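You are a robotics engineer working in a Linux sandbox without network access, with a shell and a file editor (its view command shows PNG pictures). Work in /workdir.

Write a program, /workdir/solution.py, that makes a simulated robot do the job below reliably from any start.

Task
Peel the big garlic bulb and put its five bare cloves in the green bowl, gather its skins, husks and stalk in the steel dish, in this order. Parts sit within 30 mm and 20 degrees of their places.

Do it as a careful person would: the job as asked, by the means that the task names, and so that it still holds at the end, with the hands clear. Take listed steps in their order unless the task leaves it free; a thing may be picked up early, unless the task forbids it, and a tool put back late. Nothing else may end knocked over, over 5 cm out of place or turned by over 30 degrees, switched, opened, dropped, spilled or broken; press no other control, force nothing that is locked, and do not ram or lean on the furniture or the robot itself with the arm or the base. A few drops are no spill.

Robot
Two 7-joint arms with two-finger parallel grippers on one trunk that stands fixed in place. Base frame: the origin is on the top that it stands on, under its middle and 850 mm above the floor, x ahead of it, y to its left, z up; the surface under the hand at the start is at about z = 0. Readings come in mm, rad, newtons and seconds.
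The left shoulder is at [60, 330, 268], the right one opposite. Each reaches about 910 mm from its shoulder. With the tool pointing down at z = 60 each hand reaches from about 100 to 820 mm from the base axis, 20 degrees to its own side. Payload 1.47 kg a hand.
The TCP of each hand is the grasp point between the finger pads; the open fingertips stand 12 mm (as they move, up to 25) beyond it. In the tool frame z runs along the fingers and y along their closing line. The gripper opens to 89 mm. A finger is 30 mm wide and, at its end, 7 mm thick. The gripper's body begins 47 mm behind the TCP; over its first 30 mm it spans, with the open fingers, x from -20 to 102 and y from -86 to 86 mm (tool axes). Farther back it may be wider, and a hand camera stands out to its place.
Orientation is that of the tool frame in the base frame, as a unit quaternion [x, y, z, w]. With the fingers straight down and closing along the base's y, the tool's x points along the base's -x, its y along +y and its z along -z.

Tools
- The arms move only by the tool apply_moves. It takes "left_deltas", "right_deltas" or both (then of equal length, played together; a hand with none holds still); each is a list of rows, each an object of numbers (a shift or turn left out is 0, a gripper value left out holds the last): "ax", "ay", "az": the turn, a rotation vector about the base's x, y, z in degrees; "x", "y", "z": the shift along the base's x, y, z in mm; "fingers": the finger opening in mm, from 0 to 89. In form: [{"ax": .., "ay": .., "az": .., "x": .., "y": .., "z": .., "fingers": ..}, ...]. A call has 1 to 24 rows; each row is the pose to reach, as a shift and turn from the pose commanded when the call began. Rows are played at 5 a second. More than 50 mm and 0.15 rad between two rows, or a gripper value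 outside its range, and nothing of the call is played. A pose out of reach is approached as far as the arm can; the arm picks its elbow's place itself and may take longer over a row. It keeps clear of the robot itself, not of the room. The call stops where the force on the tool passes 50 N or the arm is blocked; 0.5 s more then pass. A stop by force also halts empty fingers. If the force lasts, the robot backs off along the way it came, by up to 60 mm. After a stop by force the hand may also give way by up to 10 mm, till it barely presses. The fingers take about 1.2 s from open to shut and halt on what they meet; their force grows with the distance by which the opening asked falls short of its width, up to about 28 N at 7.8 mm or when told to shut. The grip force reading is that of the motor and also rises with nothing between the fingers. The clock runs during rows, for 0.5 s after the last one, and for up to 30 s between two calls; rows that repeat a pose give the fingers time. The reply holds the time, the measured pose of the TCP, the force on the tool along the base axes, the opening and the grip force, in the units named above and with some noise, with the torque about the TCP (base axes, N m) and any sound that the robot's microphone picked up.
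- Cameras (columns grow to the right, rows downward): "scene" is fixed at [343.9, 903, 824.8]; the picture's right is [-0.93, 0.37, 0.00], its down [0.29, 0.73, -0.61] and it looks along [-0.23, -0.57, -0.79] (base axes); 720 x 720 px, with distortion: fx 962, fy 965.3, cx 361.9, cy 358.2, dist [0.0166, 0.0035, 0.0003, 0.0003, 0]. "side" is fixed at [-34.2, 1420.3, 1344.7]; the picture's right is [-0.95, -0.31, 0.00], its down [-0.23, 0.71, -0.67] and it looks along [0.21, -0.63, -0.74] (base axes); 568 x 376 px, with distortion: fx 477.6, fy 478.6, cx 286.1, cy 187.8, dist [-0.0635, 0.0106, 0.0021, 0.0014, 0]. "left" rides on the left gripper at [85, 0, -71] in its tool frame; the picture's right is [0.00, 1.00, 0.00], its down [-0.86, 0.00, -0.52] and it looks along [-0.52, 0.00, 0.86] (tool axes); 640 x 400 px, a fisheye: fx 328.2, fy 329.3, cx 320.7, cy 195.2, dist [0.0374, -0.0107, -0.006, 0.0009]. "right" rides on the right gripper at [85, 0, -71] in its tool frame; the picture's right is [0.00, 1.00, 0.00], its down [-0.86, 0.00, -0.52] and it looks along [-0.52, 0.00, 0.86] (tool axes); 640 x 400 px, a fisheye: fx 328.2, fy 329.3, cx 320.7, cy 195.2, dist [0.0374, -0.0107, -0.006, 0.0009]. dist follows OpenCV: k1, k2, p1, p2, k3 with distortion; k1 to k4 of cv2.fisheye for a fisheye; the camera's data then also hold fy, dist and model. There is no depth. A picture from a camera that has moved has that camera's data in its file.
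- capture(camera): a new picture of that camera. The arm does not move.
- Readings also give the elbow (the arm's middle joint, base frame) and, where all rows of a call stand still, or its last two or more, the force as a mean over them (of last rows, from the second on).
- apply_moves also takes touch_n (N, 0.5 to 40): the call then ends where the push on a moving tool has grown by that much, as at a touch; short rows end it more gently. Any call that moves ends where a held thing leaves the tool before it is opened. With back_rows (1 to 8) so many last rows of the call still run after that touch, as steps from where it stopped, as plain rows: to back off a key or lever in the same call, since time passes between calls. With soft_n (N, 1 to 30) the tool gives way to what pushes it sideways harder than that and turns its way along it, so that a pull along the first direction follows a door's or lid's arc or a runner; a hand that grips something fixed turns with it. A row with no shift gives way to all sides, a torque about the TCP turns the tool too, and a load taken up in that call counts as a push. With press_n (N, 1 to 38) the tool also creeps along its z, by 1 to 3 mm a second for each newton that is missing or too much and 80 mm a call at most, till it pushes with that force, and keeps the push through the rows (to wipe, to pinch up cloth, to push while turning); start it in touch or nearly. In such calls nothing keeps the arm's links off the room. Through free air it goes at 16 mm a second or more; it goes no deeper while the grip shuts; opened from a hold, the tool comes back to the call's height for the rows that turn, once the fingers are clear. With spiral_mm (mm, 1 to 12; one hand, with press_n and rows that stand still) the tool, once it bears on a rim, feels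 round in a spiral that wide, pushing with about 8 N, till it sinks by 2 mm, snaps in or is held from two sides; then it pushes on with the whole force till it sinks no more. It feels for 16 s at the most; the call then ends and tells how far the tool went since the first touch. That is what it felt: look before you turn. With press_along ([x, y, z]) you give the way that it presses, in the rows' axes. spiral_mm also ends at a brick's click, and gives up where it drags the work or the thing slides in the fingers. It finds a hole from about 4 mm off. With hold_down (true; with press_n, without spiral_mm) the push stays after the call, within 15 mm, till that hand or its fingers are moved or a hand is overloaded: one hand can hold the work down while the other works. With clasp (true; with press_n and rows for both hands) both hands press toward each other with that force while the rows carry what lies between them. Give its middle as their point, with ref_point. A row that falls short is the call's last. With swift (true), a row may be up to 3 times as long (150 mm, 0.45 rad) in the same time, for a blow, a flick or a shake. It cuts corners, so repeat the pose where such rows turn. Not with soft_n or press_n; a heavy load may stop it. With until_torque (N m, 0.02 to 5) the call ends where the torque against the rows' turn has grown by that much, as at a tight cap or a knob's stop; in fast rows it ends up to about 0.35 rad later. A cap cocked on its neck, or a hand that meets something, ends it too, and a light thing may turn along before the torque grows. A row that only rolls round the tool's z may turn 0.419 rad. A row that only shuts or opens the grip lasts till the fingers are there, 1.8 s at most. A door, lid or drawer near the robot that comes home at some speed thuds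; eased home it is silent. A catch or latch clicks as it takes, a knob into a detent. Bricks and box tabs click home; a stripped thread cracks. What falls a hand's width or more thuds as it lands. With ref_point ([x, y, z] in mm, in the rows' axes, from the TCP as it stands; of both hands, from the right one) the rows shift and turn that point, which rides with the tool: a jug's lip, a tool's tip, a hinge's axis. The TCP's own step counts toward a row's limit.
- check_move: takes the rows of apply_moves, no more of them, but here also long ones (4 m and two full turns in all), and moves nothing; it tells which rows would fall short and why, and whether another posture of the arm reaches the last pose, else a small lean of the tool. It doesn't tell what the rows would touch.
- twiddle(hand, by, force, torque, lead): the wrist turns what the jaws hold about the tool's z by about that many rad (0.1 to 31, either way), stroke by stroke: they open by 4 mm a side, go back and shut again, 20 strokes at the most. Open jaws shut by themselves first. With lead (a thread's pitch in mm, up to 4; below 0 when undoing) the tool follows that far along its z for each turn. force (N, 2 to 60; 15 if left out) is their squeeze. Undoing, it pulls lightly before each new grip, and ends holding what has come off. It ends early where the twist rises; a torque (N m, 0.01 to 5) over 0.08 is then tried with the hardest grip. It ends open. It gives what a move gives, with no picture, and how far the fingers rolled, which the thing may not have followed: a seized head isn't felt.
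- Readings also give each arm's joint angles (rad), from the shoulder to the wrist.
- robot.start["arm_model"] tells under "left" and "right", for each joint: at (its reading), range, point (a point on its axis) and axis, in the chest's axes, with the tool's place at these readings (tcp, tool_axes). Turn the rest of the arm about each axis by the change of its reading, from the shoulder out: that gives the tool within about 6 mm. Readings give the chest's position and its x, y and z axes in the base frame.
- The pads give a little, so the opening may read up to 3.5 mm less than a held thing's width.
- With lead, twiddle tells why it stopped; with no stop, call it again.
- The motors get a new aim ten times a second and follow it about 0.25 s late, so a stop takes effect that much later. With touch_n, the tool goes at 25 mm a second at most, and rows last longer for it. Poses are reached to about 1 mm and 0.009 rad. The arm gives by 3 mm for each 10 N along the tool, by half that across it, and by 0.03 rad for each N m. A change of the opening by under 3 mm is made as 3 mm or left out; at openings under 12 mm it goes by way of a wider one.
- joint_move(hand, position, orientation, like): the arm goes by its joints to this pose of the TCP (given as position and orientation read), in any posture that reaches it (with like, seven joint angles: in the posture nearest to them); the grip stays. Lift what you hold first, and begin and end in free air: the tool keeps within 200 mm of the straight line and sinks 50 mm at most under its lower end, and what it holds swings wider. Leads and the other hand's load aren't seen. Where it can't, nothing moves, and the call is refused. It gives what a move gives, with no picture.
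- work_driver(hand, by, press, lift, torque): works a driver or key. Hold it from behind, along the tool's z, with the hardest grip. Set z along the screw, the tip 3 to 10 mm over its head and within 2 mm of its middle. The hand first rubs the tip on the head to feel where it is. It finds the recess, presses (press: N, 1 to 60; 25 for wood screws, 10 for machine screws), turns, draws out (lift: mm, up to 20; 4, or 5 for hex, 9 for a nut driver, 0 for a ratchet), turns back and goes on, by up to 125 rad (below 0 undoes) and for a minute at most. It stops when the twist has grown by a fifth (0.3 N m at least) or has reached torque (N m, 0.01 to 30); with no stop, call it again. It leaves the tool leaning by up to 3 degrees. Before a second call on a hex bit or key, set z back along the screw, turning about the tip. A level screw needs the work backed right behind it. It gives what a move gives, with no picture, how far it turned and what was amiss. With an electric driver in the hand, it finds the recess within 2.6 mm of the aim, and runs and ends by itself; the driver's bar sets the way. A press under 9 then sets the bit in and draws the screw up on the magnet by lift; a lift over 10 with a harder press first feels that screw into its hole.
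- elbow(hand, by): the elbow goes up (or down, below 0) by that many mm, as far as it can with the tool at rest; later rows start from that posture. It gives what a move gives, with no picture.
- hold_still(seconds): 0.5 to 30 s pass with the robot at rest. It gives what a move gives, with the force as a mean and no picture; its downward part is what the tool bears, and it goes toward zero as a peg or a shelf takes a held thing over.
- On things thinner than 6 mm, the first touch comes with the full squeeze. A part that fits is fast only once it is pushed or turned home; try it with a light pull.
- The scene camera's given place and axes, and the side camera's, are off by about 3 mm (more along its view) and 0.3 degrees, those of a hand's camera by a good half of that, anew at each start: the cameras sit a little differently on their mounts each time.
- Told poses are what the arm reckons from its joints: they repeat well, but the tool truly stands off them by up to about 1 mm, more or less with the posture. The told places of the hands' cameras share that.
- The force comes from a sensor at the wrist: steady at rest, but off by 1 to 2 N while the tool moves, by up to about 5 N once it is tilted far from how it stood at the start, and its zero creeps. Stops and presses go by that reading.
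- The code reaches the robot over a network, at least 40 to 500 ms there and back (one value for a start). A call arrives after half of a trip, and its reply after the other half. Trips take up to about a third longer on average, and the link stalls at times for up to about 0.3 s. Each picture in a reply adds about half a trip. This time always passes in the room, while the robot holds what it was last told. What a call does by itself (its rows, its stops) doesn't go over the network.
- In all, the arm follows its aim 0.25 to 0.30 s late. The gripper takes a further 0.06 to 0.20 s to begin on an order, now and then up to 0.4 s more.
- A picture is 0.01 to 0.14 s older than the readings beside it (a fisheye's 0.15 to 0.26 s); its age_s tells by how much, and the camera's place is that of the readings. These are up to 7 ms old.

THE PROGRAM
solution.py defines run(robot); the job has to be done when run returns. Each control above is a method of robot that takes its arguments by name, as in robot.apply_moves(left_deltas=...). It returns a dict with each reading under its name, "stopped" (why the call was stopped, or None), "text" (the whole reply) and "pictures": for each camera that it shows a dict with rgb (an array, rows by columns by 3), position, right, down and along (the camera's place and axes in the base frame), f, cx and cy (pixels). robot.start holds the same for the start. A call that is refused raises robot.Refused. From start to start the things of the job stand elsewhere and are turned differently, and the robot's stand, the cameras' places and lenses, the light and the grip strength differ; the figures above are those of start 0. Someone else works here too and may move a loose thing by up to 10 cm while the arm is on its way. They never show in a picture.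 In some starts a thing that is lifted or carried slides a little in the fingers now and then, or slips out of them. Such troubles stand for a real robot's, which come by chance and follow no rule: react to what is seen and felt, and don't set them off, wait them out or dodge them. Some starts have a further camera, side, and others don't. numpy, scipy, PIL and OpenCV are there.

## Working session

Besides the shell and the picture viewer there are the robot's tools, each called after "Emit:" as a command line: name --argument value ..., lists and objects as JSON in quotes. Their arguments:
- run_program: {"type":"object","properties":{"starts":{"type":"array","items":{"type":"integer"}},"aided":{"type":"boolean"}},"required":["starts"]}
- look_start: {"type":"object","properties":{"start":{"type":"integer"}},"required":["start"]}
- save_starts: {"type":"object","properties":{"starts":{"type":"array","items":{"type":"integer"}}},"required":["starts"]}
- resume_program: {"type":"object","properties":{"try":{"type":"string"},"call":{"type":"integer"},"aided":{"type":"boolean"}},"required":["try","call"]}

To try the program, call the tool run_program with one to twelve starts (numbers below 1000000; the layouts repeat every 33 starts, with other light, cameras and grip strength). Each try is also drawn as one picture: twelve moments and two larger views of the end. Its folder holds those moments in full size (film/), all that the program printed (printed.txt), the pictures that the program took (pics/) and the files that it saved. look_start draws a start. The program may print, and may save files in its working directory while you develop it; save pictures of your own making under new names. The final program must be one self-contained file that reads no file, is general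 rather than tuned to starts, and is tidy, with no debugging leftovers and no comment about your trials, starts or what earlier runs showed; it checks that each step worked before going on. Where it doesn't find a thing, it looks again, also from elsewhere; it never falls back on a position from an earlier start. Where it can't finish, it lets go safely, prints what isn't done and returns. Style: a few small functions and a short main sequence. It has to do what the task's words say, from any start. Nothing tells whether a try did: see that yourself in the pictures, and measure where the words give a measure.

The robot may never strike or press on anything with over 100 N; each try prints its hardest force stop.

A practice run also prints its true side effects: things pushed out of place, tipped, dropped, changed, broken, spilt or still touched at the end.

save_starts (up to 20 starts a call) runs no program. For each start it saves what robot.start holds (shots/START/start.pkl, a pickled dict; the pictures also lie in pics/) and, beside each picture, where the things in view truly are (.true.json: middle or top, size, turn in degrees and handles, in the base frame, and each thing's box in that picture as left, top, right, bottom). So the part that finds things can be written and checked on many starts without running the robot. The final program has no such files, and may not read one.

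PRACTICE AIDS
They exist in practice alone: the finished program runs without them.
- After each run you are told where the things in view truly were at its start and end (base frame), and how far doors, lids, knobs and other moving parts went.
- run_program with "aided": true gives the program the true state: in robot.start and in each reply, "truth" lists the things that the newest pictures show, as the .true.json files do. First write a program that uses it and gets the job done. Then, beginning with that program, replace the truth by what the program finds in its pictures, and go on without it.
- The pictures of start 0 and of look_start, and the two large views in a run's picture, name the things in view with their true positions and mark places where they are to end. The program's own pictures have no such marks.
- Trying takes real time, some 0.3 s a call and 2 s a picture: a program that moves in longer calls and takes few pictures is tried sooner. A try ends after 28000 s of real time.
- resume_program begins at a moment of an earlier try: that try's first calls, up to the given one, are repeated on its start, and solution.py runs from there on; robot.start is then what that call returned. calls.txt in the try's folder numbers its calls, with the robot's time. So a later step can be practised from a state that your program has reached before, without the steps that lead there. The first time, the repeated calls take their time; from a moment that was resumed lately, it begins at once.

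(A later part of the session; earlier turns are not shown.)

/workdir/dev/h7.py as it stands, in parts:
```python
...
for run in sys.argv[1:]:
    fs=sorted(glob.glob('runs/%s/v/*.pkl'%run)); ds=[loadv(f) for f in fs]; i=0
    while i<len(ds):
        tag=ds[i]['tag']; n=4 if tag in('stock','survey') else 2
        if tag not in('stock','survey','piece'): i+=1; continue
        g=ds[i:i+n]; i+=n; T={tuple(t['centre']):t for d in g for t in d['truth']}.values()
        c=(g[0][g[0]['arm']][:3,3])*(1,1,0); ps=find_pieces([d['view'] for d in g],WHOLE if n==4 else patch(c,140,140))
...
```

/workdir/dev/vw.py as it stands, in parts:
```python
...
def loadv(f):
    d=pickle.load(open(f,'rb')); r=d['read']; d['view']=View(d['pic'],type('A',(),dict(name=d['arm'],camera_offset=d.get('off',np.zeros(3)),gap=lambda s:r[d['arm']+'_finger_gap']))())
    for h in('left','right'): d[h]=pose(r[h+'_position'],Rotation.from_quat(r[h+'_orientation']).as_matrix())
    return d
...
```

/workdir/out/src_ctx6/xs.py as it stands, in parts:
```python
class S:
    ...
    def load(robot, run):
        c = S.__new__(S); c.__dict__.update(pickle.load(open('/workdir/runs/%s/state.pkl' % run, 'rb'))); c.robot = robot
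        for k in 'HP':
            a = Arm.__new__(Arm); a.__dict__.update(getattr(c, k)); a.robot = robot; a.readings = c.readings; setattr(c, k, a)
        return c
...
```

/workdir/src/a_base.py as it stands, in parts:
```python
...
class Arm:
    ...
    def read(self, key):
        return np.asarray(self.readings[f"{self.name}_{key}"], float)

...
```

```bash
cd /workdir && cat src/c_fit.py src/d_find.py src/e_room.py
```

```text
def bulb_points(left):
    """The surface points of the stalk and of the pieces left on it, given as their angles by kind."""
    parts = [(kind, angle) for kind in left for angle in left[kind] if kind != "clove" or angle not in left["husk"]]
    return np.vstack([BODIES["stalk"]] + [carry(turn(angle * Z), shapes[kind])
                                          for kind, angle in parts for shapes in (BODIES, TABS) if kind in shapes])


def behind_fingers(view, hand, points):
    """Which points the shut fingers of that hand hide."""
    eye, ends = carry(np.linalg.inv(hand), view.origin), carry(np.linalg.inv(hand), points)
    hidden = np.zeros(len(points), bool)
    for box in ([(-16, -13, 0), (16, 13, 26)], [(-16, -20, -60), (16, 20, 15)]):
        cuts = (np.array(box)[:, None] - eye) / (ends - eye + 1e-9)
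        hidden |= cuts.min(0).max(1) < np.minimum(cuts.max(0).min(1), 1)
    return hidden


def draw(view, points):
    """A picture of the points, 1.5 pixels a cell: the nearest one's number (or -1) and its distance."""
    cells = np.round(view.project(points) / 1.5).astype(int)
    cells -= cells.min(0) - 3
    distance = np.linalg.norm(points - view.origin, axis=1)
    order = np.argsort(-distance)
    nearest = np.full(cells.max(0)[::-1] + 4, -1)
    nearest[cells[order, 1], cells[order, 0]] = order
    return nearest, np.where(nearest < 0, distance.max() + 10, distance[nearest]).astype(np.float32)


def outline(view, points):
    """The numbers of the points on an outline, and its outward direction in the picture."""
    nearest, depth = draw(view, points)
    rows, columns = np.nonzero(cv2.dilate(depth, np.uint8([[0, 1, 0], [1, 1, 1], [0, 1, 0]])) - depth > 6)
    near = np.mgrid[-3:4, -3:4].reshape(2, -1)
    beyond = depth[rows[:, None] + near[0], columns[:, None] + near[1]] - depth[rows, columns, None] > 5
    outward = (beyond * np.exp(-(near ** 2).sum(0) / 5)) @ near[::-1].T
    size = np.linalg.norm(outward, axis=1)
    keep = size > 2
    return nearest[rows, columns][keep], outward[keep] / size[keep, None]


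def edge_offsets(view, pixels, outward, spread):
    """How far outward of each pixel an edge lies, within about that spread, and how clear it is."""
    steps = np.linspace(-2.5, 2.5, 21) * spread
    at = (pixels[:, None] + steps[:, None] * outward[:, None]).astype(np.float32)
    slopes = [cv2.remap(slope, at, None, cv2.INTER_LINEAR) for slope in view.slopes]
    across = np.linalg.norm(slopes[0] * outward[:, None, :1] + slopes[1] * outward[:, None, 1:], axis=2)
    weight = across ** 3 * np.exp(-0.5 * (steps / spread) ** 2) + 1e-12
    offset = weight @ steps / weight.sum(1)
    scatter = weight @ steps ** 2 / weight.sum(1) - offset ** 2
    strength = weight.max(1) ** (1 / 3)
    return offset, np.minimum(strength / 0.25, 1) ** 2 / (1 + scatter)


def fit_outlines(shots, points, place, doubts, spreads=(5, 4, 3, 2, 1.5, 1.2)):
    """The unknowns that lay the points' outlines on the pictures' edges, and the share of clear edges.

    A shot is (view, the holding hand's pose or None). place(unknowns, shot) gives the bulb's pose as seen
    there, and doubts tells how far from zero each unknown may be.
    """
    unknowns = np.zeros(len(doubts))
    for spread in spreads:
        marks = []
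        for view, hand in shots:
            placed = carry(place(unknowns, (view, hand)), points)
            numbers, outward = outline(view, placed)
            if hand is not None:
                seen = ~behind_fingers(view, hand, placed[numbers])
                numbers, outward = numbers[seen], outward[seen]
            marks.append((points[numbers], outward))
        for _ in range(3):
            slopes, misses, clear = [], [], []
            for shot, (marked, outward) in zip(shots, marks):
                pixels, *nudged = (shot[0].project(carry(place(unknowns + nudge, shot), marked))
                                   for nudge in np.vstack([0 * doubts, 0.01 * np.eye(len(doubts))]))
                offset, weight = edge_offsets(shot[0], pixels + 0.6 * outward, outward, spread)
                slopes.append((np.sum((nudged - pixels) * outward, axis=2) / 0.01 * weight ** 0.5).T)
                misses.append(offset * weight ** 0.5)
                clear.append(weight * np.exp(-offset ** 2))
            slopes, misses, prior = np.vstack(slopes), np.concatenate(misses), np.diag(10 / doubts ** 2)
            unknowns += np.linalg.solve(slopes.T @ slopes + prior, slopes.T @ misses - prior @ unknowns)
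    return unknowns, np.concatenate(clear).mean()
# ---------------------------------------------------------------- finding things on the counter

CELL = 2.0
BOWL_RADIUS, BOWL_HEIGHT = 76, 68
DISH_HALF, DISH_HEIGHT = np.array([100.0, 85.0]), 60
Piece = namedtuple("Piece", "kind place points")


def patch(centre, half_x, half_y):
    """A grid of points on the counter."""
    return np.moveaxis(np.mgrid[-half_x:half_x + 1:CELL, -half_y:half_y + 1:CELL, 0:1], 0, -1)[:, :, 0] + centre * (X + Y)


def ramp(value, low, high):
    return np.clip((value - low) / (high - low), 0, 1)


def tints(logs):
    """Brightness, and how much red and blue there is beside green; all as logarithms."""
    return logs.mean(-1), logs[..., 0] - logs[..., 1], logs[..., 2] - logs[..., 1]


def green(logs):
    level, red, blue = tints(logs)
    return ramp(-red, 0.1, 0.18) * ramp(-blue, 0.03, 0.1) * ramp(level, 3.5, 3.9)


def purple(logs):
    level, red, blue = tints(logs)
    return ramp(red, 0.04, 0.14) * ramp(blue, -0.12, -0.04) * ramp(blue - red, 0.25, 0.1) * ramp(level, 3.5, 3.9)


def pale(logs):
    level, red, blue = tints(logs)
    return ramp(level, 4.2, 4.5) * ramp(abs(red), 0.2, 0.13)


def yellowish(logs):
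    return ramp(-tints(logs)[2], 0.1, 0.17)


def cream(logs):
    return pale(logs) * yellowish(logs)


def wooden(logs):
    level, red, blue = tints(logs)
    return ramp(red, 0.1, 0.18) * ramp(red - blue, 0.35, 0.5)


def plan(views, points, measure):
    """The measure of the colours at these points, as a mean over the views that show them."""
    maps = np.array([measure(view.colours(points)) for view in views])
    return (np.nansum(maps, 0) / np.maximum(np.isfinite(maps).sum(0), 1)).astype(np.float32)


def mean_over(image, shape):
    return cv2.filter2D(image.astype(np.float32), -1, np.float32(shape / shape.sum()), borderType=cv2.BORDER_CONSTANT)


def ring(inner, outer):
    reach = np.linalg.norm(patch(0, outer, outer), axis=-1)
    return (reach >= inner) & (reach <= outer)


def best_place(grid, score, least):
    index = np.unravel_index(score.argmax(), score.shape)
    DEV['score'] = score[index]  #DEV
    return pose(grid[index]) if score[index] > least else None


def find_bowl(views, grid):
    greens = plan(views, grid + BOWL_HEIGHT * Z, green)
    return best_place(grid, mean_over(greens, ring(0, BOWL_RADIUS)) - mean_over(greens, ring(BOWL_RADIUS, 96)), 0.35)


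def find_bulb(views, grid):
    """A pale round body with purple tabs over it, on a wooden board."""
    body, tabs = plan(views, grid + 28 * Z, pale), plan(views, grid + 55 * Z, purple)
    round_ = mean_over(np.maximum(body, tabs), ring(0, 28)) - mean_over(body, ring(36, 50))
    return best_place(grid, round_ * np.minimum(mean_over(tabs, ring(0, 16)), 0.25), 0.05)


def dish_distance(points):
    """How far points lie outside the dish's rim, in its own frame."""
    over = abs(points[..., :2]) - (DISH_HALF - 20)
    return np.linalg.norm(np.maximum(over, 0), axis=-1) + np.minimum(over.max(-1), 0) - 20


def edge_runs(logs):
    """Edge strength as a complex number whose angle is twice the edge's."""
    level = cv2.GaussianBlur(logs.mean(-1), (0, 0), 0.8)
    slope = cv2.Sobel(level, -1, 0, 1) / 8 + 1j * cv2.Sobel(level, -1, 1, 0) / 8
    return slope ** 2 * (abs(slope) ** 2 + 0.05 ** 2) ** -1


def find_dish(views, grid):
    """The pose at which the dish's rim lies on edges along all four of its sides."""
    runs = [plan(views, grid + DISH_HEIGHT * Z, lambda logs: part(edge_runs(logs))) for part in (np.real, np.imag)]
    scores = {}
    for angle in range(0, 180, 5):
        local = carry(turn(-angle * Z), patch(0, 130, 130))
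        rim = np.exp(-(dish_distance(local) / 3) ** 2)
        along = runs[0] * np.cos(np.radians(2 * angle)) + runs[1] * np.sin(np.radians(2 * angle))
        straight = abs(local[..., :2]) < DISH_HALF - 20
        sides = [(1 - 2 * axis) * mean_over(along, rim * (sign * local[..., axis] > 0) * straight[..., 1 - axis])
                 for axis in (0, 1) for sign in (1, -1)]
        scores[angle] = (np.mean(sides, 0) + np.min(sides, 0)) / 2
    angle = max(scores, key=lambda angle: scores[angle].max())
    place = best_place(grid, scores[angle], 0.17)
    return None if place is None else place @ turn(angle * Z)


def bright(view, points):
    """How far the colours there stand out from the dark counter, without being the board's or the bowl's."""
    logs = view.colours(points)
    return ramp(logs[..., 0] - view.counter_level, 0.3, 0.8) * (1 - wooden(logs)) * (1 - green(logs))


def blobs(mask, seen, thickness):
    """The mask's parts that lie wholly in the seen region; parts with several cores that thick are split up."""
    labels, count = ndimage.label(ndimage.binary_opening(mask, np.ones((2, 2))))
    areas = np.bincount(labels.ravel()) * CELL ** 2
    for number in np.setdiff1d(range(1, count + 1), labels[~ndimage.binary_erosion(seen, iterations=2)]):
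        if 200 < areas[number] < 5000:
            blob = labels == number
            cores = ndimage.label(ndimage.distance_transform_edt(blob) * CELL > thickness / 2, np.ones((3, 3)))[0]
            owner = cores[tuple(ndimage.distance_transform_edt(cores == 0, return_distances=False, return_indices=True))]
            yield from (blob & (owner == core) for core in np.unique(owner[blob]))


def is_glare(votes, blob):
    """Glare is faint in some view, or has no view with dark around it."""
    around = abs(ndimage.distance_transform_edt(~blob) * CELL - 9) < 3
    DEV['glare'] = [round(float(x), 2) for x in (np.fmin.reduce(votes)[blob].mean(), np.nan_to_num(votes[:, around], nan=1).mean(1).min())]  #DEV
    return np.fmin.reduce(votes)[blob].mean() < 0.84 or np.nan_to_num(votes[:, around], nan=1).mean(1).min() > 0.45


def find_pieces(views, grid):
    """The loose parts of the garlic: purple husks, and what is bright in all views, cream cloves or pale skins and stalk."""
    votes = np.array([bright(view, grid + 10 * Z) for view in views])
    seen = np.isfinite(votes).sum(0) > 1
    husks = ndimage.binary_closing(plan(views, grid + 7 * Z, purple) > 0.35, ring(0, 4))
    solid = (np.fmin.reduce(votes) > 0.5) & ~ndimage.binary_dilation(husks, ring(0, 4))
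    creamy = mean_over(solid * (plan(views, grid + 10 * Z, yellowish) - 0.5), ring(0, 8)) > 0
    pieces = []
    for kind, mask, thickness, least in (("husk", husks, 18, 450), ("clove", solid & creamy, 13, 200), ("skin", solid & ~creamy, 22, 500)):
        for blob in blobs(mask, seen, thickness):
            points = grid[blob]
            DEV['glare'] = []  #DEV
            if len(points) * CELL ** 2 > least and (kind == "husk" or not is_glare(votes, blob)):
                width, length = np.sqrt(12 * np.linalg.eigvalsh(np.cov(points[:, :2].T)))
                pieces.append(Piece("stalk" if kind == "skin" and length > 4 * width else kind, points.mean(0), points))
                DEV.setdefault('feats', {})[tuple(points.mean(0))] = [int(len(points) * CELL ** 2), int(length), int(width), round(float(plan(views, points[None] + 10 * Z, yellowish).mean()), 2)] + DEV['glare']  #DEV
    return pieces


def bulb_pose(views, rough):
    """The pose of the standing bulb: its place from its outline, its turn from its pale and purple tabs."""
    def tab_share(kind, measure, angle):
        ends = TABS[kind][TABS[kind][:, 2] > TABS[kind][:, 2].max() - 5][::9]
        return plan(views, np.array([carry(frame @ turn((angle + own) * Z), ends) for own in ANGLES[kind]]), measure).mean()

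    body = np.vstack([BODIES["stalk"], BODIES["skin"], BODIES["skin"] * (-1, -1, 1)])
    shift, _ = fit_outlines([(view, None) for view in views], body, lambda shift, shot: pose([*shift, 0]) @ rough,
                            np.full(2, 6.0), (7, 5, 3, 2, 1.5))
    frame = pose([*shift, 0]) @ rough
    angle = max(range(0, 360, 3), key=lambda angle: tab_share("skin", pale, angle) + tab_share("husk", purple, angle))
    return frame @ turn(angle * Z)


# ---------------------------------------------------------------- the counter and the room on it

FINDERS = {"bulb": find_bulb, "bowl": find_bowl, "dish": find_dish}
VESSELS = {"clove": "bowl", "skin": "dish", "husk": "dish", "stalk": "dish"}
RADII = {"clove": 20, "skin": 33, "husk": 25, "stalk": 44, "bulb": 32}
VANTAGES = ([(350, 400, 330), (350, 130, 330)], [(290, 560, 380), (370, 260, 400)], [(220, 620, 300), (330, 60, 280)])
WHOLE = patch(np.array([260, 0, 0]), 330, 760)


def block(low, high):
    return np.mgrid[tuple(slice(a, b, 1j * ((b - a) // 10 + 2)) for a, b in zip(low, high))].reshape(3, -1).T


def hand_points(opening):
    """Points that fill the fingers, the gripper's body and its camera, in the tool's frame."""
    half, tip = opening / 2, tip_reach(opening)
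    finger = np.vstack([block((-15, half, tip - 11), (15, half + 7, tip)), block((-15, half, -22), (15, half + 14, tip - 11)),
                        block((-15, half, -47), (15, half + 45, -22))])
    return np.vstack([finger, finger * (1, -1, 1), block((-22, -52, -125), (22, 52, -47)),
                      block((-56, -30, -122), (-32, 30, -85)), block((22, -22, -102), (108, 22, -68))])


def disc(centre, radius):
    return patch(centre, radius, radius)[ring(0, radius)]


def apart(a, b):
    return np.linalg.norm((a - b)[..., :2], axis=-1)


def views_over(arm, place):
    """Hover over a place and look from one side after another; yields the views so far, from the second on."""
    views = []
    for side in (60, -60, -150, 150):
        arm.travel(aloft(arm.over(place * (X + Y), side) @ pose(-175 * Z)))
        views.append(arm.look())
        if len(views) > 1:
            yield views


class Counter:
    """What stands and lies on the counter."""

    def __init__(self, arms):
        self.arms = arms
        self.poses, self.boards, self.loose, self.foreign = {}, [], [], []
        self.gathered = dict.fromkeys(VESSELS, 0)

    def place(self, name):
        return self.poses[name][:3, 3]

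    def free_arm(self, place):
        """The arm nearest to a place, with the other one out of its way."""
        arm, other = sorted(self.arms, key=lambda arm: arm.distance(place))
        other.park()
        return arm

    def survey(self, vantages):
        views = []
        for arm in sorted(self.arms, key=lambda arm: -arm.side * arm.aim[1, 3]):
            arm.park()
        for arm in self.arms:
            for x, y, z in vantages:
                arm.travel(downward([x, y * arm.side, z], 0) @ turn(5 * Y))
                views.append(arm.look())
            arm.park()
        return views

    def search(self, *names):
        """Find these things anywhere, from other vantages if need be. Returns the views that showed them."""
        DEV['tag'] = 'survey'  #DEV
        for vantages in VANTAGES:
            views = self.survey(vantages)
            found = {name: FINDERS[name](views, WHOLE) for name in names}
            log('search', {k: None if v is None else np.round(v[:2, 3]).tolist() for k, v in found.items()})  #DEV
            if all(frame is not None for frame in found.values()):
                self.poses.update(found)
                return views
        raise GiveUp("the " + " and the ".join(name for name in names if found[name] is None) + " can't be seen")

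    def locate(self, arm, name):
        """Find a thing again from right above, following it if it has been moved. Returns the views."""
        for _ in range(4):
            DEV['tag'] = name  #DEV
            last = self.place(name)
            for views in views_over(arm, last):
                found = FINDERS[name](views, patch(last, 240, 240))
                dev_found(name, found, last)  #DEV
                if found is not None:
                    self.poses[name] = found
                    break
            else:
                self.search(name)
            if found is not None and apart(found[:3, 3], last) < 25:
                return views
        raise GiveUp(f"the {name} doesn't stay in one place")

    def outside(self, name, points):
        """How far points lie outside the rim of the bowl or the dish."""
        if name == "bowl":
            return apart(points, self.place(name)) - BOWL_RADIUS
        return dish_distance(carry(np.linalg.inv(self.poses[name]), points))

    def spots(self, kind, arm, toward):
        """Places where that arm can put such a thing down: the roomy ones first, and of those the nearest to a point."""
        spots = np.array([(x, y, 0.0) for y in range(-480, 481, 10) for x in range(160, 401, 10)])
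        spots = spots[np.argsort(apart(spots, np.array(toward)))]
        vessel = self.place(VESSELS.get(kind, "bulb"))
        fetcher = min(self.arms, key=lambda other: other.distance(vessel))
        reach = [apart(spots, other.base) > NEAR + 20 for other in self.arms]
        spots = spots[np.all(reach + [apart(spots, other.base) < FAR for other in (arm, fetcher)], axis=0)]
        room = [self.outside(name, spots) - 22 for name in ("bowl", "dish")]
        room += [apart(spots, board) - 72 for board in self.boards]
        room += [apart(spots, piece.place) - RADII[piece.kind] for piece in self.loose + self.foreign]
        room = np.minimum(np.min(room, axis=0) - RADII[kind], 18)
        return spots[np.argsort(-room, kind="stable")][:max((room > 0).sum(), 50)]

    def clearest(self, choices, but=None):
        """Of (points, answer) pairs, the first answer whose points keep well clear of everything, else the best."""
        rims = {name: patch(self.place(name), 130, 130) for name in ("bowl", "dish")}
        things = [(rims[name][abs(self.outside(name, rims[name])) < 1], height)
                  for name, height in (("bowl", BOWL_HEIGHT), ("dish", DISH_HEIGHT))]
        things += [(disc(board, 72), 8) for board in self.boards]
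        things += [(piece.points, 28) for piece in self.loose + self.foreign if piece is not but]
        tree = spatial.cKDTree(np.vstack([points + z * Z for points, height in things for z in range(height, 0, -10)]))
        best = -np.inf, None
        for points, answer in choices:
            low = points[points[:, 2] < 90]
            gap = min(tree.query(low, distance_upper_bound=20)[0].min(initial=20), (FRONT + 125 - points[:, 0].max()) / 2 + 5)
            best = max(best, (gap, answer), key=lambda pair: pair[0])
            if gap > 10:
                break
        DEV['gap'] = best[0]  #DEV
        return best[1]

    def note(self, kind, place):
        self.loose.append(Piece(kind, place * (X + Y), disc(place, RADII[kind] // 2 * 2)))

    def strays(self, views, grid):
        """The pieces that the views show outside the vessels and that were not there at the start."""
        return [piece for piece in find_pieces(views, grid)
                if 0 < piece.place[0] < 480 and min(self.outside(name, piece.place) for name in ("bowl", "dish")) > 0
                and min(arm.distance(piece.place) for arm in self.arms) > 80
                and all(apart(piece.place, other.place) > 30 for other in self.foreign)]

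    def look_for(self, arm, wanted):
        """Look closely where a piece should lie and note what lies about. Returns it, if it is there."""
        DEV['tag'] = 'piece'  #DEV
        for views in views_over(arm, wanted.place):
            seen = self.strays(views, patch(wanted.place, 140, 140))
            found = [piece for piece in seen if piece.kind == wanted.kind and apart(piece.place, wanted.place) < 30]
            if found:
                break
        dev_pieces(wanted, seen)  #DEV
        known = [piece for piece in self.loose if piece is not wanted and apart(piece.place, wanted.place) > 30]
        self.loose = known + [piece for piece in seen if apart(piece.place, wanted.place) < 30
                              or all(apart(piece.place, other.place) > 25 for other in known)]
        return min(found, key=lambda piece: apart(piece.place, wanted.place), default=None)

    def take_stock(self, vantages):
        """Survey the counter, and look closely at whatever lies there unaccounted for."""
        DEV['tag'] = 'stock'  #DEV
        for piece in self.strays(self.survey(vantages), WHOLE):
            near = abs(piece.place[1]) < 480 or min(self.outside(name, piece.place) for name in ("bowl", "dish")) < 80
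            if near and all(apart(piece.place, other.place) > 30 for other in self.loose):
                self.look_for(self.free_arm(piece.place), piece)
        log('stock', [(p.kind, np.round(p.place[:2]).tolist()) for p in self.loose], self.gathered)  #DEV
```

```bash
cd /workdir && cat src/f_peel.py src/g_main.py
```

```text
# ---------------------------------------------------------------- peeling

Tab = namedtuple("Tab", "radius height slope width opening seating lay_height")
PINCHES = {"skin": Tab(25.5, 49, 25, 19, 29, (2.5, 4.5), 48), "husk": Tab(11.3, 59, 0, 9, 15, (3, 6, 8.5, 11), 30)}


def tab_pose(tab):
    """The fingertips at a tab that stands toward the bulb's x, pointing inward, the camera at the root's side."""
    z = -(np.cos(np.radians(tab.slope)) * X + np.sin(np.radians(tab.slope)) * Z)
    return pose([tab.radius, 0, tab.height] - z * tip_reach(tab.width), np.column_stack([np.cross(z, Y), -Y, z]))


class Bulb:
    """The bulb in the holder's fingers, and the pieces left on it."""

    def __init__(self, counter, holder, standing):
        self.counter, self.holder = counter, holder
        self.puller, = (arm for arm in counter.arms if arm is not holder)
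        self.hold = np.linalg.inv(holder.measured()) @ standing
        self.mismatch = np.zeros(3)
        self.aside = (400, 2000 * self.puller.side, 0)
        self.left = {kind: list(angles) for kind, angles in ANGLES.items()}
        places = [np.array([350.0, y, 112]) for y in sorted(range(-100, 101, 20), key=abs)]
        place = max(places, key=lambda p: min(counter.outside("bowl", p), counter.outside("dish", p), 90))
        self.work = pose(place) @ turn(-30 * holder.side * X) @ pose(-26 * Z) @ turn(-90 * holder.side * Z)

    def frame(self):
        if not self.holder.holds():
            raise GiveUp("the bulb has slipped out of the fingers")
        return pose(self.mismatch) @ self.holder.measured() @ self.hold

    def tug(self):
        """The force between the two hands."""
        return (self.puller.read("contact_force") - self.holder.read("contact_force")) / 2

    def regrip(self, height):
        """Stand the bulb on the counter, loosen the fingers and take the stalk straight from above, that far up."""
        hand, lean = self.holder, np.linalg.inv(self.hold)
        self.puller.park()
        stands = (pose(spot - ROOT * Z) @ turn((hand.bearing(spot) - azimuth(lean[:3, 0])) * Z) @ lean
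                  for spot in self.counter.spots("bulb", hand, (350, 150 * hand.side, 0)))
        goal = self.counter.clearest((carry(goal, hand_points(20)), goal) for goal in stands)
        hand.travel(pose(16 * Z) @ goal)
        hand.line(pose(-6 * Z) @ goal, step=3, touch_n=2)
        standing = self.frame()
        log('regrip', hand.readings['clock'], standing[:3, 3], DEV['gap'])  #DEV
        standing[2, 3] = -ROOT
        hand.grip(18)
        hand.line(downward(carry(standing, height * Z), azimuth(goal[:3, 0])), step=8, rest=1)
        hand.grip(0)
        self.hold = np.linalg.inv(hand.measured()) @ standing
        self.hold[1, 3] = 0
        hand.shift(60 * Z, step=15)

    def face(self, angle, toward):
        """Roll the bulb till that side of it faces that way."""
        axes = self.holder.aim[:3, :3]
        self.holder.roll(wrap(azimuth(toward @ axes) - azimuth(self.frame()[:3, :3] @ heading(angle) @ axes)))

    def present(self, angle, tab):
        """Hold that side of the bulb before the puller, which stands ready for such a tab."""
        ready = tab_pose(tab) @ pose(-45 * Z)
        posts = {self.holder: downward(self.hold[2, 3] * Z, 90 * self.holder.side), self.puller: ready}
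        for arm in sorted(posts, key=lambda arm: arm.aim[2, 3]):
            away = np.linalg.inv(self.work @ posts[arm]) @ arm.aim
            if np.linalg.norm(away[:3, 3]) > (8 if arm is self.holder else 45) or away[2, 2] < 0.88:
                arm.travel(self.work @ posts[arm])
        self.face(angle, self.work[:3, 0])
        self.puller.line(self.frame() @ turn(angle * Z) @ ready, rest=1)

    def shot(self, arm):
        DEV['extra'] = dict(hold=self.hold, left={k: list(v) for k, v in self.left.items()}, holder=self.holder.name, mismatch=self.mismatch.copy())  #DEV
        return arm.look(), self.holder.measured()

    def fit(self, shots, doubts):
        """Correct the bulb's pose in the fingers; with more doubts also the cameras' places and the arms' mismatch."""
        def parts(unknowns):
            shift, vector, *offsets = np.r_[unknowns, np.zeros(15 - len(unknowns))].reshape(5, 3)
            return self.hold @ pose(shift) @ turn(vector, 87 * Z), *offsets

        def place(unknowns, shot):
            (view, hand), (hold, own, other, mismatch) = shot, parts(unknowns)
            error = -own @ view.axes if view.arm is self.holder else self.mismatch + mismatch - other @ view.axes
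            return pose(error) @ hand @ hold

        unknowns, quality = fit_outlines(shots, bulb_points(self.left), place, np.array(doubts, float))
        log('   fit', unknowns, quality)  #DEV
        self.hold, own, other, mismatch = parts(unknowns)
        self.holder.camera_offset += own
        self.puller.camera_offset += other
        self.mismatch += mismatch
        return quality

    def calibrate(self):
        DEV['tag'] = 'cal'  #DEV
        shots = []
        for angle, roll in ((0, -60), (90, 0), (180, 60), (270, 0)):
            self.present(angle + 20, PINCHES["skin"])
            self.puller.line(self.puller.aim @ turn(roll * Z))
            shots += [self.shot(arm) for arm in (self.puller, self.holder)[:1 if roll else 2]]
        self.fit(shots, [2, 2, 2, 3, 3, 6] + [2.5] * 6 + [0.7] * 3)

    def sight(self, angle, tab):
        """Present that side, and see how the bulb sits in the fingers now."""
        self.present(angle, tab)
        self.fit([self.shot(arm) for arm in (self.puller, self.holder)], [1.5, 1.5, 1.5, 3, 3, 3])

    def bears(self, kind, angle):
        """Look whether a piece is still on: a skin hides the purple, a husk shows it, a clove stands out in cream."""
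        def shows(measure, radius, aside=0):
            self.present(angle + aside, PINCHES["skin"])
            belly = carry(self.frame() @ turn(angle * Z), np.mgrid[radius - 3:radius + 4, -6:7:2, 20:28].reshape(3, -1).T)
            share = plan([self.shot(self.puller)[0]], belly[None], measure).mean()
            DEV['shares'] = DEV.get('shares', []) + [(angle, round(float(share), 2))]  #DEV
            return share > 0.3

        DEV['tag'] = 'bears-%s-%d' % (kind, angle)  #DEV
        if kind == "clove":
            return all(shows(cream, 18, aside) for aside in (80, -80, 30))
        return shows(purple, 24) == (kind == "husk")


def take_bulb(counter):
    """Pick the bulb up by its stalk."""
    for _ in range(4):
        hand = counter.free_arm(counter.place("bulb"))
        hand.grip(36)
        counter.boards.append(counter.place("bulb"))
        standing = bulb_pose(counter.locate(hand, "bulb"), counter.poses["bulb"])
        dev_bulb(standing)  #DEV
        goal = hand.over(carry(standing, 78 * Z))
        hand.travel(pose(35 * Z) @ goal)
        if hand.line(goal, step=5, rest=1, touch_n=4) and 6 < hand.grip(0) < 14:
            bulb = Bulb(counter, hand, standing)
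            hand.shift(60 * Z, step=15)
            if hand.holds():
                counter.boards.append(standing[:3, 3])
                return bulb
        hand.grip(36)
    raise GiveUp("the bulb's stalk can't be gripped")


def follows(bulb, outward, zero):
    """Whether the pinched piece comes along without resistance."""
    for distance, bound in ((1.7, 0.5), (2, 0.8)):
        bulb.puller.shift(distance * outward, rest=2)
        DEV['t'] += ' O%.1f' % ((zero - bulb.tug()) @ outward)  #DEV
        if (zero - bulb.tug()) @ outward > bound:
            return False
    return True


def reseat(bulb, tab, upward):
    """Push a piece that has come half loose back onto the root."""
    hand, home = bulb.puller, bulb.puller.aim
    zero = bulb.tug()
    for depth in tab.seating:
        hand.sounds = ""
        hand.line(pose(-depth * upward) @ home, rest=1)
        DEV['t'] += ' D%.1f%s' % ((bulb.tug() - zero) @ upward, hand.sounds)  #DEV
        if "snap" in hand.sounds and (tab is PINCHES["skin"] or (bulb.tug() - zero) @ upward > 5):
            break
    hand.line(pose(-1.5 * upward) @ home, rest=1)


def pinch_off(bulb, tab, frame, settle):
    """Pinch a tab, a little aside each time, till its piece comes free; then draw it out."""
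    hand, goal = bulb.puller, frame @ tab_pose(tab)
    outward, across, upward = frame[:3, :3].T
    for aside in (0, 1.2, -1.2, 1.8, -1.8):
        here = pose(aside * across) @ goal
        hand.line(here, step=8, rest=2)
        zero, hand.sounds = bulb.tug(), ""
        hand.grip(0)
        DEV['t'] += ' | g%.1f%s' % (hand.gap(), hand.sounds)  #DEV
        if not hand.holds():
            break
        if aside == 0 or "pop" in hand.sounds:
            if follows(bulb, outward, zero):
                hand.shift(45 * outward, step=15)
                return
            hand.line(here)
            if settle or hand.sounds.count("pop") > hand.sounds.count("snap"):
                reseat(bulb, tab, upward)
                break
        hand.grip(tab.opening)
    hand.grip(tab.opening)
    hand.line(goal @ pose(-45 * Z), step=15)


def lay_down(bulb, kind):
    """Lay a piece that hangs by its tab on the counter, hollow side down."""
    hand, counter, tab = bulb.puller, bulb.counter, PINCHES[kind]
    middle = carry(np.linalg.inv(tab_pose(tab)), 35 * Z)

    def lay(spot, side):
        goal = downward(spot + tab.lay_height * Z, hand.bearing(spot) + side) @ turn(tab.slope * Y)
        return spot, pose((spot - carry(goal, middle)) * (X + Y)) @ goal

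    points = hand_points(tab.opening + 8)
    lays = (lay(spot, side) for spot in counter.spots(kind, hand, bulb.aside) for side in (0, 50, -50, 100, -100))
    spot, goal = counter.clearest((carry(goal, points), (spot, goal)) for spot, goal in lays if hand.reaches(goal))
    if hand.side * (spot[1] - bulb.work[1, 3]) < 260:
        bulb.holder.park()
    hand.travel(pose(16 * Z) @ goal)
    if hand.holds():
        hand.line(pose(-8 * Z) @ goal, step=4, touch_n=1.5)
    log('   lay', kind, spot[:2], DEV['gap'], hand.holds(), hand.aim[2, 3], hand.readings['clock'])  #DEV
    counter.note(kind, spot if hand.holds() else hand.lost_at)
    hand.grip(tab.opening + 8)
    hand.shift(60 * Z)


def pull_off(bulb, kind, angle):
    tab, hand = PINCHES[kind], bulb.puller
    for attempt in range(3):
        DEV['tag'] = 'aim-%s-%d' % (kind, angle); DEV['t'] = ''  #DEV
        bulb.sight(angle, tab)
        hand.grip(tab.opening)
        pinch_off(bulb, tab, bulb.frame() @ turn(angle * Z), settle=attempt == 1)
        log(kind, angle, DEV['t'], hand.holds(), heard())  #DEV
        if hand.holds():
            bulb.left[kind].remove(angle)
            lay_down(bulb, kind)
            return


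def tip_down(bulb, kind, angle, contact, beyond=0):
    """Tilt the bulb with that side down, and lower it till the contact point meets the counter at a free spot.
    Returns the spot, where the piece will lie, or None if nothing met the counter."""
    hand, counter = bulb.holder, bulb.counter
    lean, contact = turn(-52 * hand.side * X), carry(turn(angle * Z), contact)
    lying = lean @ turn((90 * hand.side - angle) * Z)
    lying = pose(-carry(lying, contact) - beyond * hand.side * Y) @ lying
    grasp = lying @ np.linalg.inv(bulb.hold)
    points = np.vstack([carry(grasp, hand_points(30)), carry(lying, bulb_points(bulb.left)[::40])])
    spots = (spot for spot in counter.spots(kind, hand, bulb.aside) if hand.reaches(pose(spot) @ grasp))
    spot = counter.clearest((points + spot, spot) for spot in spots)
    bulb.puller.park()
    hand.travel(aloft(pose(spot + grasp[:3, 3]) @ lean @ downward(0 * Z, 0)))
    bulb.face(angle, hand.side * lean[:3, 1])
    hand.shift(spot - beyond * hand.side * Y + 8 * Z - carry(bulb.frame(), contact), step=25, rest=1)
    hand.sounds = ""
    missed = hand.shift(-11.5 * Z, step=2, touch_n=1.5)
    DEV['t'] = '%s %d at %s gap %.0f touch %.1f' % (kind, angle, spot[:2], DEV['gap'], carry(bulb.frame(), contact)[2])  #DEV
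    return None if missed else spot


def press_off(bulb, kind, angle):
    """Press a clove against the counter till it snaps off the root, and lift the bulb away from it."""
    hand = bulb.holder
    spot = tip_down(bulb, kind, angle, (24, 0, 19.5))
    if spot is not None:
        hand.shift(0 * Z, rest=2)
        zero, pushes = hand.read("contact_force")[2], [0]
        while "pop" not in hand.sounds and max(pushes) - 2 < pushes[-1] < 10 and len(pushes) < 7:
            hand.shift(carry(turn(-25 * hand.side * X), -1.3 * Z), rest=1)
            pushes.append(hand.read("contact_force")[2] - zero)
            DEV['t'] += ' %.1f%s' % (pushes[-1], hand.sounds)  #DEV
        hand.shift(carry(turn(-52 * hand.side * X), [0, -25 * hand.side, -3]), step=4)
        bulb.left[kind].remove(angle)
        bulb.counter.note(kind, spot)
    hand.shift(60 * Z)
    log(DEV['t'], heard(), hand.readings['clock'])  #DEV


def strip(bulb, kind, take_off):
    """Take all pieces of a kind off, and see that they are gone."""
    for _ in range(4):
        for angle in list(bulb.left[kind]):
            take_off(bulb, kind, angle)
        DEV['shares'] = []; DEV['tag'] = 'sight'  #DEV
        bulb.sight(0, PINCHES["skin"])
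        bulb.left[kind] = [angle for angle in ANGLES[kind] if bulb.bears(kind, angle)]
        log('inspect', kind, DEV['shares'], bulb.left[kind])  #DEV
        if not bulb.left[kind]:
            return
    raise GiveUp(f"a {kind} doesn't come off")


def lay_stalk(bulb):
    hand = bulb.holder
    spot = tip_down(bulb, "stalk", azimuth(-np.linalg.inv(bulb.hold)[:3, 0]), (9, 0, 9), beyond=44)
    log(DEV['t'])  #DEV
    hand.grip(30)
    bulb.counter.note("stalk", hand.aim[:3, 3] if spot is None else spot)
    hand.shift(-50 * hand.aim[:3, 2], step=15)


# ---------------------------------------------------------------- gathering

COUNTS = {"clove": 5, "skin": 2, "husk": 5, "stalk": 1}
DISH_SPOTS = [(-45, 0, 0), (45, 0, 0), (0, -35, 0), (0, 35, 0), (-50, 35, 0), (50, -35, 0), (50, 35, 0), (-10, -10, 0)]


def pick_up(counter, arm, piece, attempt):
    """Grip a lying piece from above: a skin across its width, the others where they are narrowest."""
    def grasp(side):
        closing = heading(arm.bearing(piece.place) + side + 90)
        spread = (piece.points - piece.place) @ closing
        opening = min(np.ptp(spread) + 20, 89)
        goal = arm.over(piece.place + closing * (spread.min() + spread.max()) / 2, side)
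        lift = 2 - carry(goal, np.vstack([hand_points(opening), hand_points(18)]))[:, 2].min()
        return lift / 4 + spread.std() * (-1 if piece.kind == "skin" else 1), opening, pose(lift * Z) @ goal

    grasps = sorted(map(grasp, range(-150, 151, 15)), key=lambda grasp: grasp[0])[3 * (attempt % 3):]
    opening, goal = counter.clearest(((carry(goal, hand_points(opening)), (opening, goal)) for _, opening, goal in grasps[:8]), piece)
    arm.grip(opening)
    arm.travel(pose(35 * Z) @ goal)
    landed = arm.line(goal, step=5, touch_n=3) or arm.aim[2, 3] < goal[2, 3] + 10
    DEV['t'] = 'pick %s %s open %.0f clear %.0f z %.1f' % (piece.kind, arm.name, opening, DEV['gap'], arm.measured()[2, 3])  #DEV
    if landed and arm.grip(0) > 3 and arm.shift(20 * Z, step=8, rest=1) and arm.holds():
        log(DEV['t'], 'gap', arm.gap())  #DEV
        arm.shift(40 * Z)
        return True
    log(DEV['t'], 'FAILED gap', arm.gap(), heard())  #DEV
    arm.grip(opening)
    arm.shift(40 * Z)
    return False


def put_in(counter, arm, kind):
    """Let the held piece down into its vessel."""
    vessel = VESSELS[kind]
    counter.locate(arm, vessel)
    number = sum(counter.gathered[other] for other in VESSELS if VESSELS[other] == vessel)
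    spot = np.array(DISH_SPOTS[number % len(DISH_SPOTS)]) * (vessel == "dish")
    opening = arm.gap() + 12
    points = np.vstack([hand_points(opening), block((-RADII[kind], -10, 0), (RADII[kind], 10, 22))])
    goals = (arm.over(carry(counter.poses[vessel], share * spot + height * Z), side)
             for share, height in ((1, 20), (1, 30), (0.6, 30), (0, 40)) for side in (0, 30, -30, 60, -60, 90, -90, 130, -130))
    goal = counter.clearest((carry(goal, points), goal) for goal in goals)
    arm.travel(pose(50 * Z) @ goal)
    if arm.holds():
        arm.line(goal, step=5, touch_n=3)
    held = arm.holds()
    log('   put', kind, held, DEV['gap'], arm.measured()[:3, 3], arm.readings['clock'])  #DEV
    arm.grip(opening)
    arm.shift(60 * Z)
    return held


def fetch(counter, wanted, attempt):
    """Take a piece from the counter to its vessel; if it slips on the way, note where."""
    arm = counter.free_arm(counter.place(VESSELS[wanted.kind]))
    piece = counter.look_for(arm, wanted)
    if piece is None or not pick_up(counter, arm, piece, attempt):
        return False
    counter.loose = [other for other in counter.loose if other is not piece]
    if put_in(counter, arm, piece.kind) or counter.outside(VESSELS[piece.kind], arm.lost_at) < -15:
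        counter.gathered[piece.kind] += 1
    else:
        counter.note(piece.kind, arm.lost_at)
    return True


def gather(counter, kinds):
    """Fetch all pieces of these kinds, till a survey shows none left."""
    for vantages in VANTAGES:
        for kind in kinds:
            failures = 0
            while failures < 10 and (wanted := [piece for piece in counter.loose if piece.kind == kind]):
                failures += not fetch(counter, wanted[0], failures)
        counter.take_stock(vantages)
        if all(counter.gathered[kind] >= COUNTS[kind] for kind in kinds) and not any(p.kind in kinds for p in counter.loose):
            return
    raise GiveUp(f"not every {' and '.join(kinds)} could be gathered")


def let_go(counter, arm):
    """Set down whatever the hand holds, and get it out of the way."""
    if arm.holds():
        spot = counter.spots("bulb", arm, arm.read("position"))[0]
        arm.travel(arm.over(spot + 100 * Z))
        arm.line(arm.over(spot + 3 * Z), step=5, touch_n=2)
        arm.grip(arm.gap() + 20)
    arm.park()


def run(robot):
    readings = dict(robot.start)
    counter = Counter([Arm(robot, name, readings) for name in ("left", "right")])
    try:
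        views = counter.search("bulb", "bowl", "dish")
        counter.foreign = [piece for piece in counter.strays(views, WHOLE) if apart(piece.place, counter.place("bulb")) > 60]
        log('foreign', [(p.kind, np.round(p.place[:2]).tolist()) for p in counter.foreign])  #DEV
        bulb = take_bulb(counter)
        bulb.regrip(103)
        bulb.calibrate()
        strip(bulb, "skin", pull_off)
        strip(bulb, "husk", pull_off)
        bulb.regrip(82)
        bulb.sight(0, PINCHES["skin"])
        strip(bulb, "clove", press_off)
        lay_stalk(bulb)
        gather(counter, ["clove"])
        gather(counter, ["skin", "husk", "stalk"])
        log('DONE', readings['clock'], 'elbow', DEV['elbow'])  #DEV
    except GiveUp as reason:
        log('GIVEUP', reason, readings['clock'])  #DEV
        missing = [f"{COUNTS[kind] - count} {kind}(s)" for kind, count in counter.gathered.items() if count < COUNTS[kind]]
        print(f"Not done: {reason}. Not yet gathered: {', '.join(missing) or 'nothing that is known of'}.")
        for arm in sorted(counter.arms, key=Arm.holds):
            let_go(counter, arm)
```

```bash
cd /workdir && cat dev/vw.py && (time python3 dev/h7.py 082_start24) 2>&1 | grep -v Warn | tail -30; ls runs/082_start24/v | wc -l; df -h /workdir | tail -1
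```

```text
import sys,pickle,glob,numpy as np,cv2
exec(open('/workdir/src/a_base.py').read())
def loadv(f):
    d=pickle.load(open(f,'rb')); r=d['read']; d['view']=View(d['pic'],type('A',(),dict(name=d['arm'],camera_offset=d.get('off',np.zeros(3)),gap=lambda s:r[d['arm']+'_finger_gap']))())
    for h in('left','right'): d[h]=pose(r[h+'_position'],Rotation.from_quat(r[h+'_orientation']).as_matrix())
    return d
def zoom(v,p,half=40,px=400):
    z=unit(p-v.origin); x=unit(np.cross(v.axes[1],z)); y=np.cross(z,x); g=np.linspace(-half,half,px)
    P=p+g[None,:,None]*x+g[:,None,None]*y
    return cv2.remap(v.rgb,v.project(P).astype(np.float32),None,cv2.INTER_CUBIC)
def sheet(ims,cols,name='out/m.png'):
    ims=list(ims)
    while len(ims)%cols: ims.append(np.zeros_like(ims[0]))
    cv2.imwrite('/workdir/'+name,np.vstack([np.hstack(ims[i:i+cols]) for i in range(0,len(ims),cols)])[...,::-1])
(2, 'clove', 'clove') 13 272..460 20..22 12..20 0.99..1 0.91..0.96 0..0.01 2.66..6.88
(2, 'husk', 'husk') 21 956..1108 48..54 23..28 0..0 4.04..6.55
(2, 'skin', 'skin') 10 1580..1744 45..54 29..38 0..0.02 0.98..0.99 0..0.02 3.55..7.91
(2, 'stalk', 'stalk') 4 708..868 82..92 8..10 0.02..0.06 0.96..0.98 0..0.01 0.62..3.82
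(4, 'husk', 'husk') 5 1136..1276 51..52 26..29 0..0 3.25..6.65
(4, 'skin', 'FALSE') 5 2632..3776 70..81 36..47 0..0 0.87..0.9 0.14..0.29 217.52..233.54
      [[2908.0, 72.0, 40.0, 0.0, 0.88, 0.26], [3424.0, 72.0, 46.0, 0.0, 0.87, 0.14], [3364.0, 72.0, 45.0, 0.0, 0.88, 0.15], [2632.0, 70.0, 36.0, 0.0, 0.9, 0.27], [3776.0, 81.0, 47.0, 0.0, 0.87, 0.29]]
(4, 'skin', 'skin') 4 1716..1964 47..49 36..44 0..0.01 0.98..0.99 0..0 2.87..4.66
(4, 'stalk', 'stalk') 1 692..692 89..89 8..8 0.05..0.05 0.94..0.94 0..0 1.07..1.07

real	0m12.246s
user	0m9.590s
sys	0m3.037s
142
/dev/vda        252G  3.5G   78G   5% /
```

```bash
cd /workdir && python3 - <<'E'
s=open('dev/h7.py').read()
s=s.replace("ds=[loadv(f) for f in fs]; i=0","ds=[pickle.load(open(f,'rb'))['tag'] for f in fs]; i=0").replace("tag=ds[i]['tag']","tag=ds[i]").replace("g=ds[i:i+n]; i+=n;","g=[loadv(f) for f in fs[i:i+n]]; i+=n;")
open('dev/h7.py','w').write(s)
E
(time python3 dev/h7.py 082_start9 081_start9 080_start{35,36,39,43,49,50,52,54,56,58,63,64}) 2>&1 | grep -v Warn | tail -30
```

```text
(2, 'clove', 'clove') 14 352..452 20..22 17..20 0.96..1 0.91..0.97 0..0 3.81..8.01
(2, 'husk', 'husk') 27 828..1032 32..55 20..31 0..0 3.23..11.56
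(2, 'skin', 'skin') 9 1516..1648 45..51 29..37 0..0.07 0.94..0.99 0..0.11 4.49..8.64
(2, 'stalk', 'stalk') 1 832..832 89..89 9..9 0.06..0.06 0.97..0.97 0..0 1.63..1.63
(4, 'husk', 'husk') 6 952..1128 46..49 24..27 0..0 4.59..6.39
(4, 'skin', 'FALSE') 5 1912..2696 47..66 39..41 0..0.02 0.84..0.91 0.19..0.44 88.9..222.27
      [[2660.0, 65.0, 40.0, 0.0, 0.86, 0.19], [1912.0, 47.0, 41.0, 0.02, 0.91, 0.44], [2644.0, 66.0, 39.0, 0.0, 0.86, 0.22], [2696.0, 64.0, 41.0, 0.0, 0.84, 0.19], [2604.0, 64.0, 39.0, 0.0, 0.87, 0.26]]
(4, 'skin', 'skin') 4 1544..1652 46..50 29..33 0..0.01 0.97..0.98 0.03..0.05 6.29..7.43
(4, 'stalk', 'stalk') 1 676..676 84..84 8..8 0.03..0.03 0.97..0.97 0..0 2.4..2.4

real	0m23.048s
user	0m21.908s
sys	0m1.927s
```

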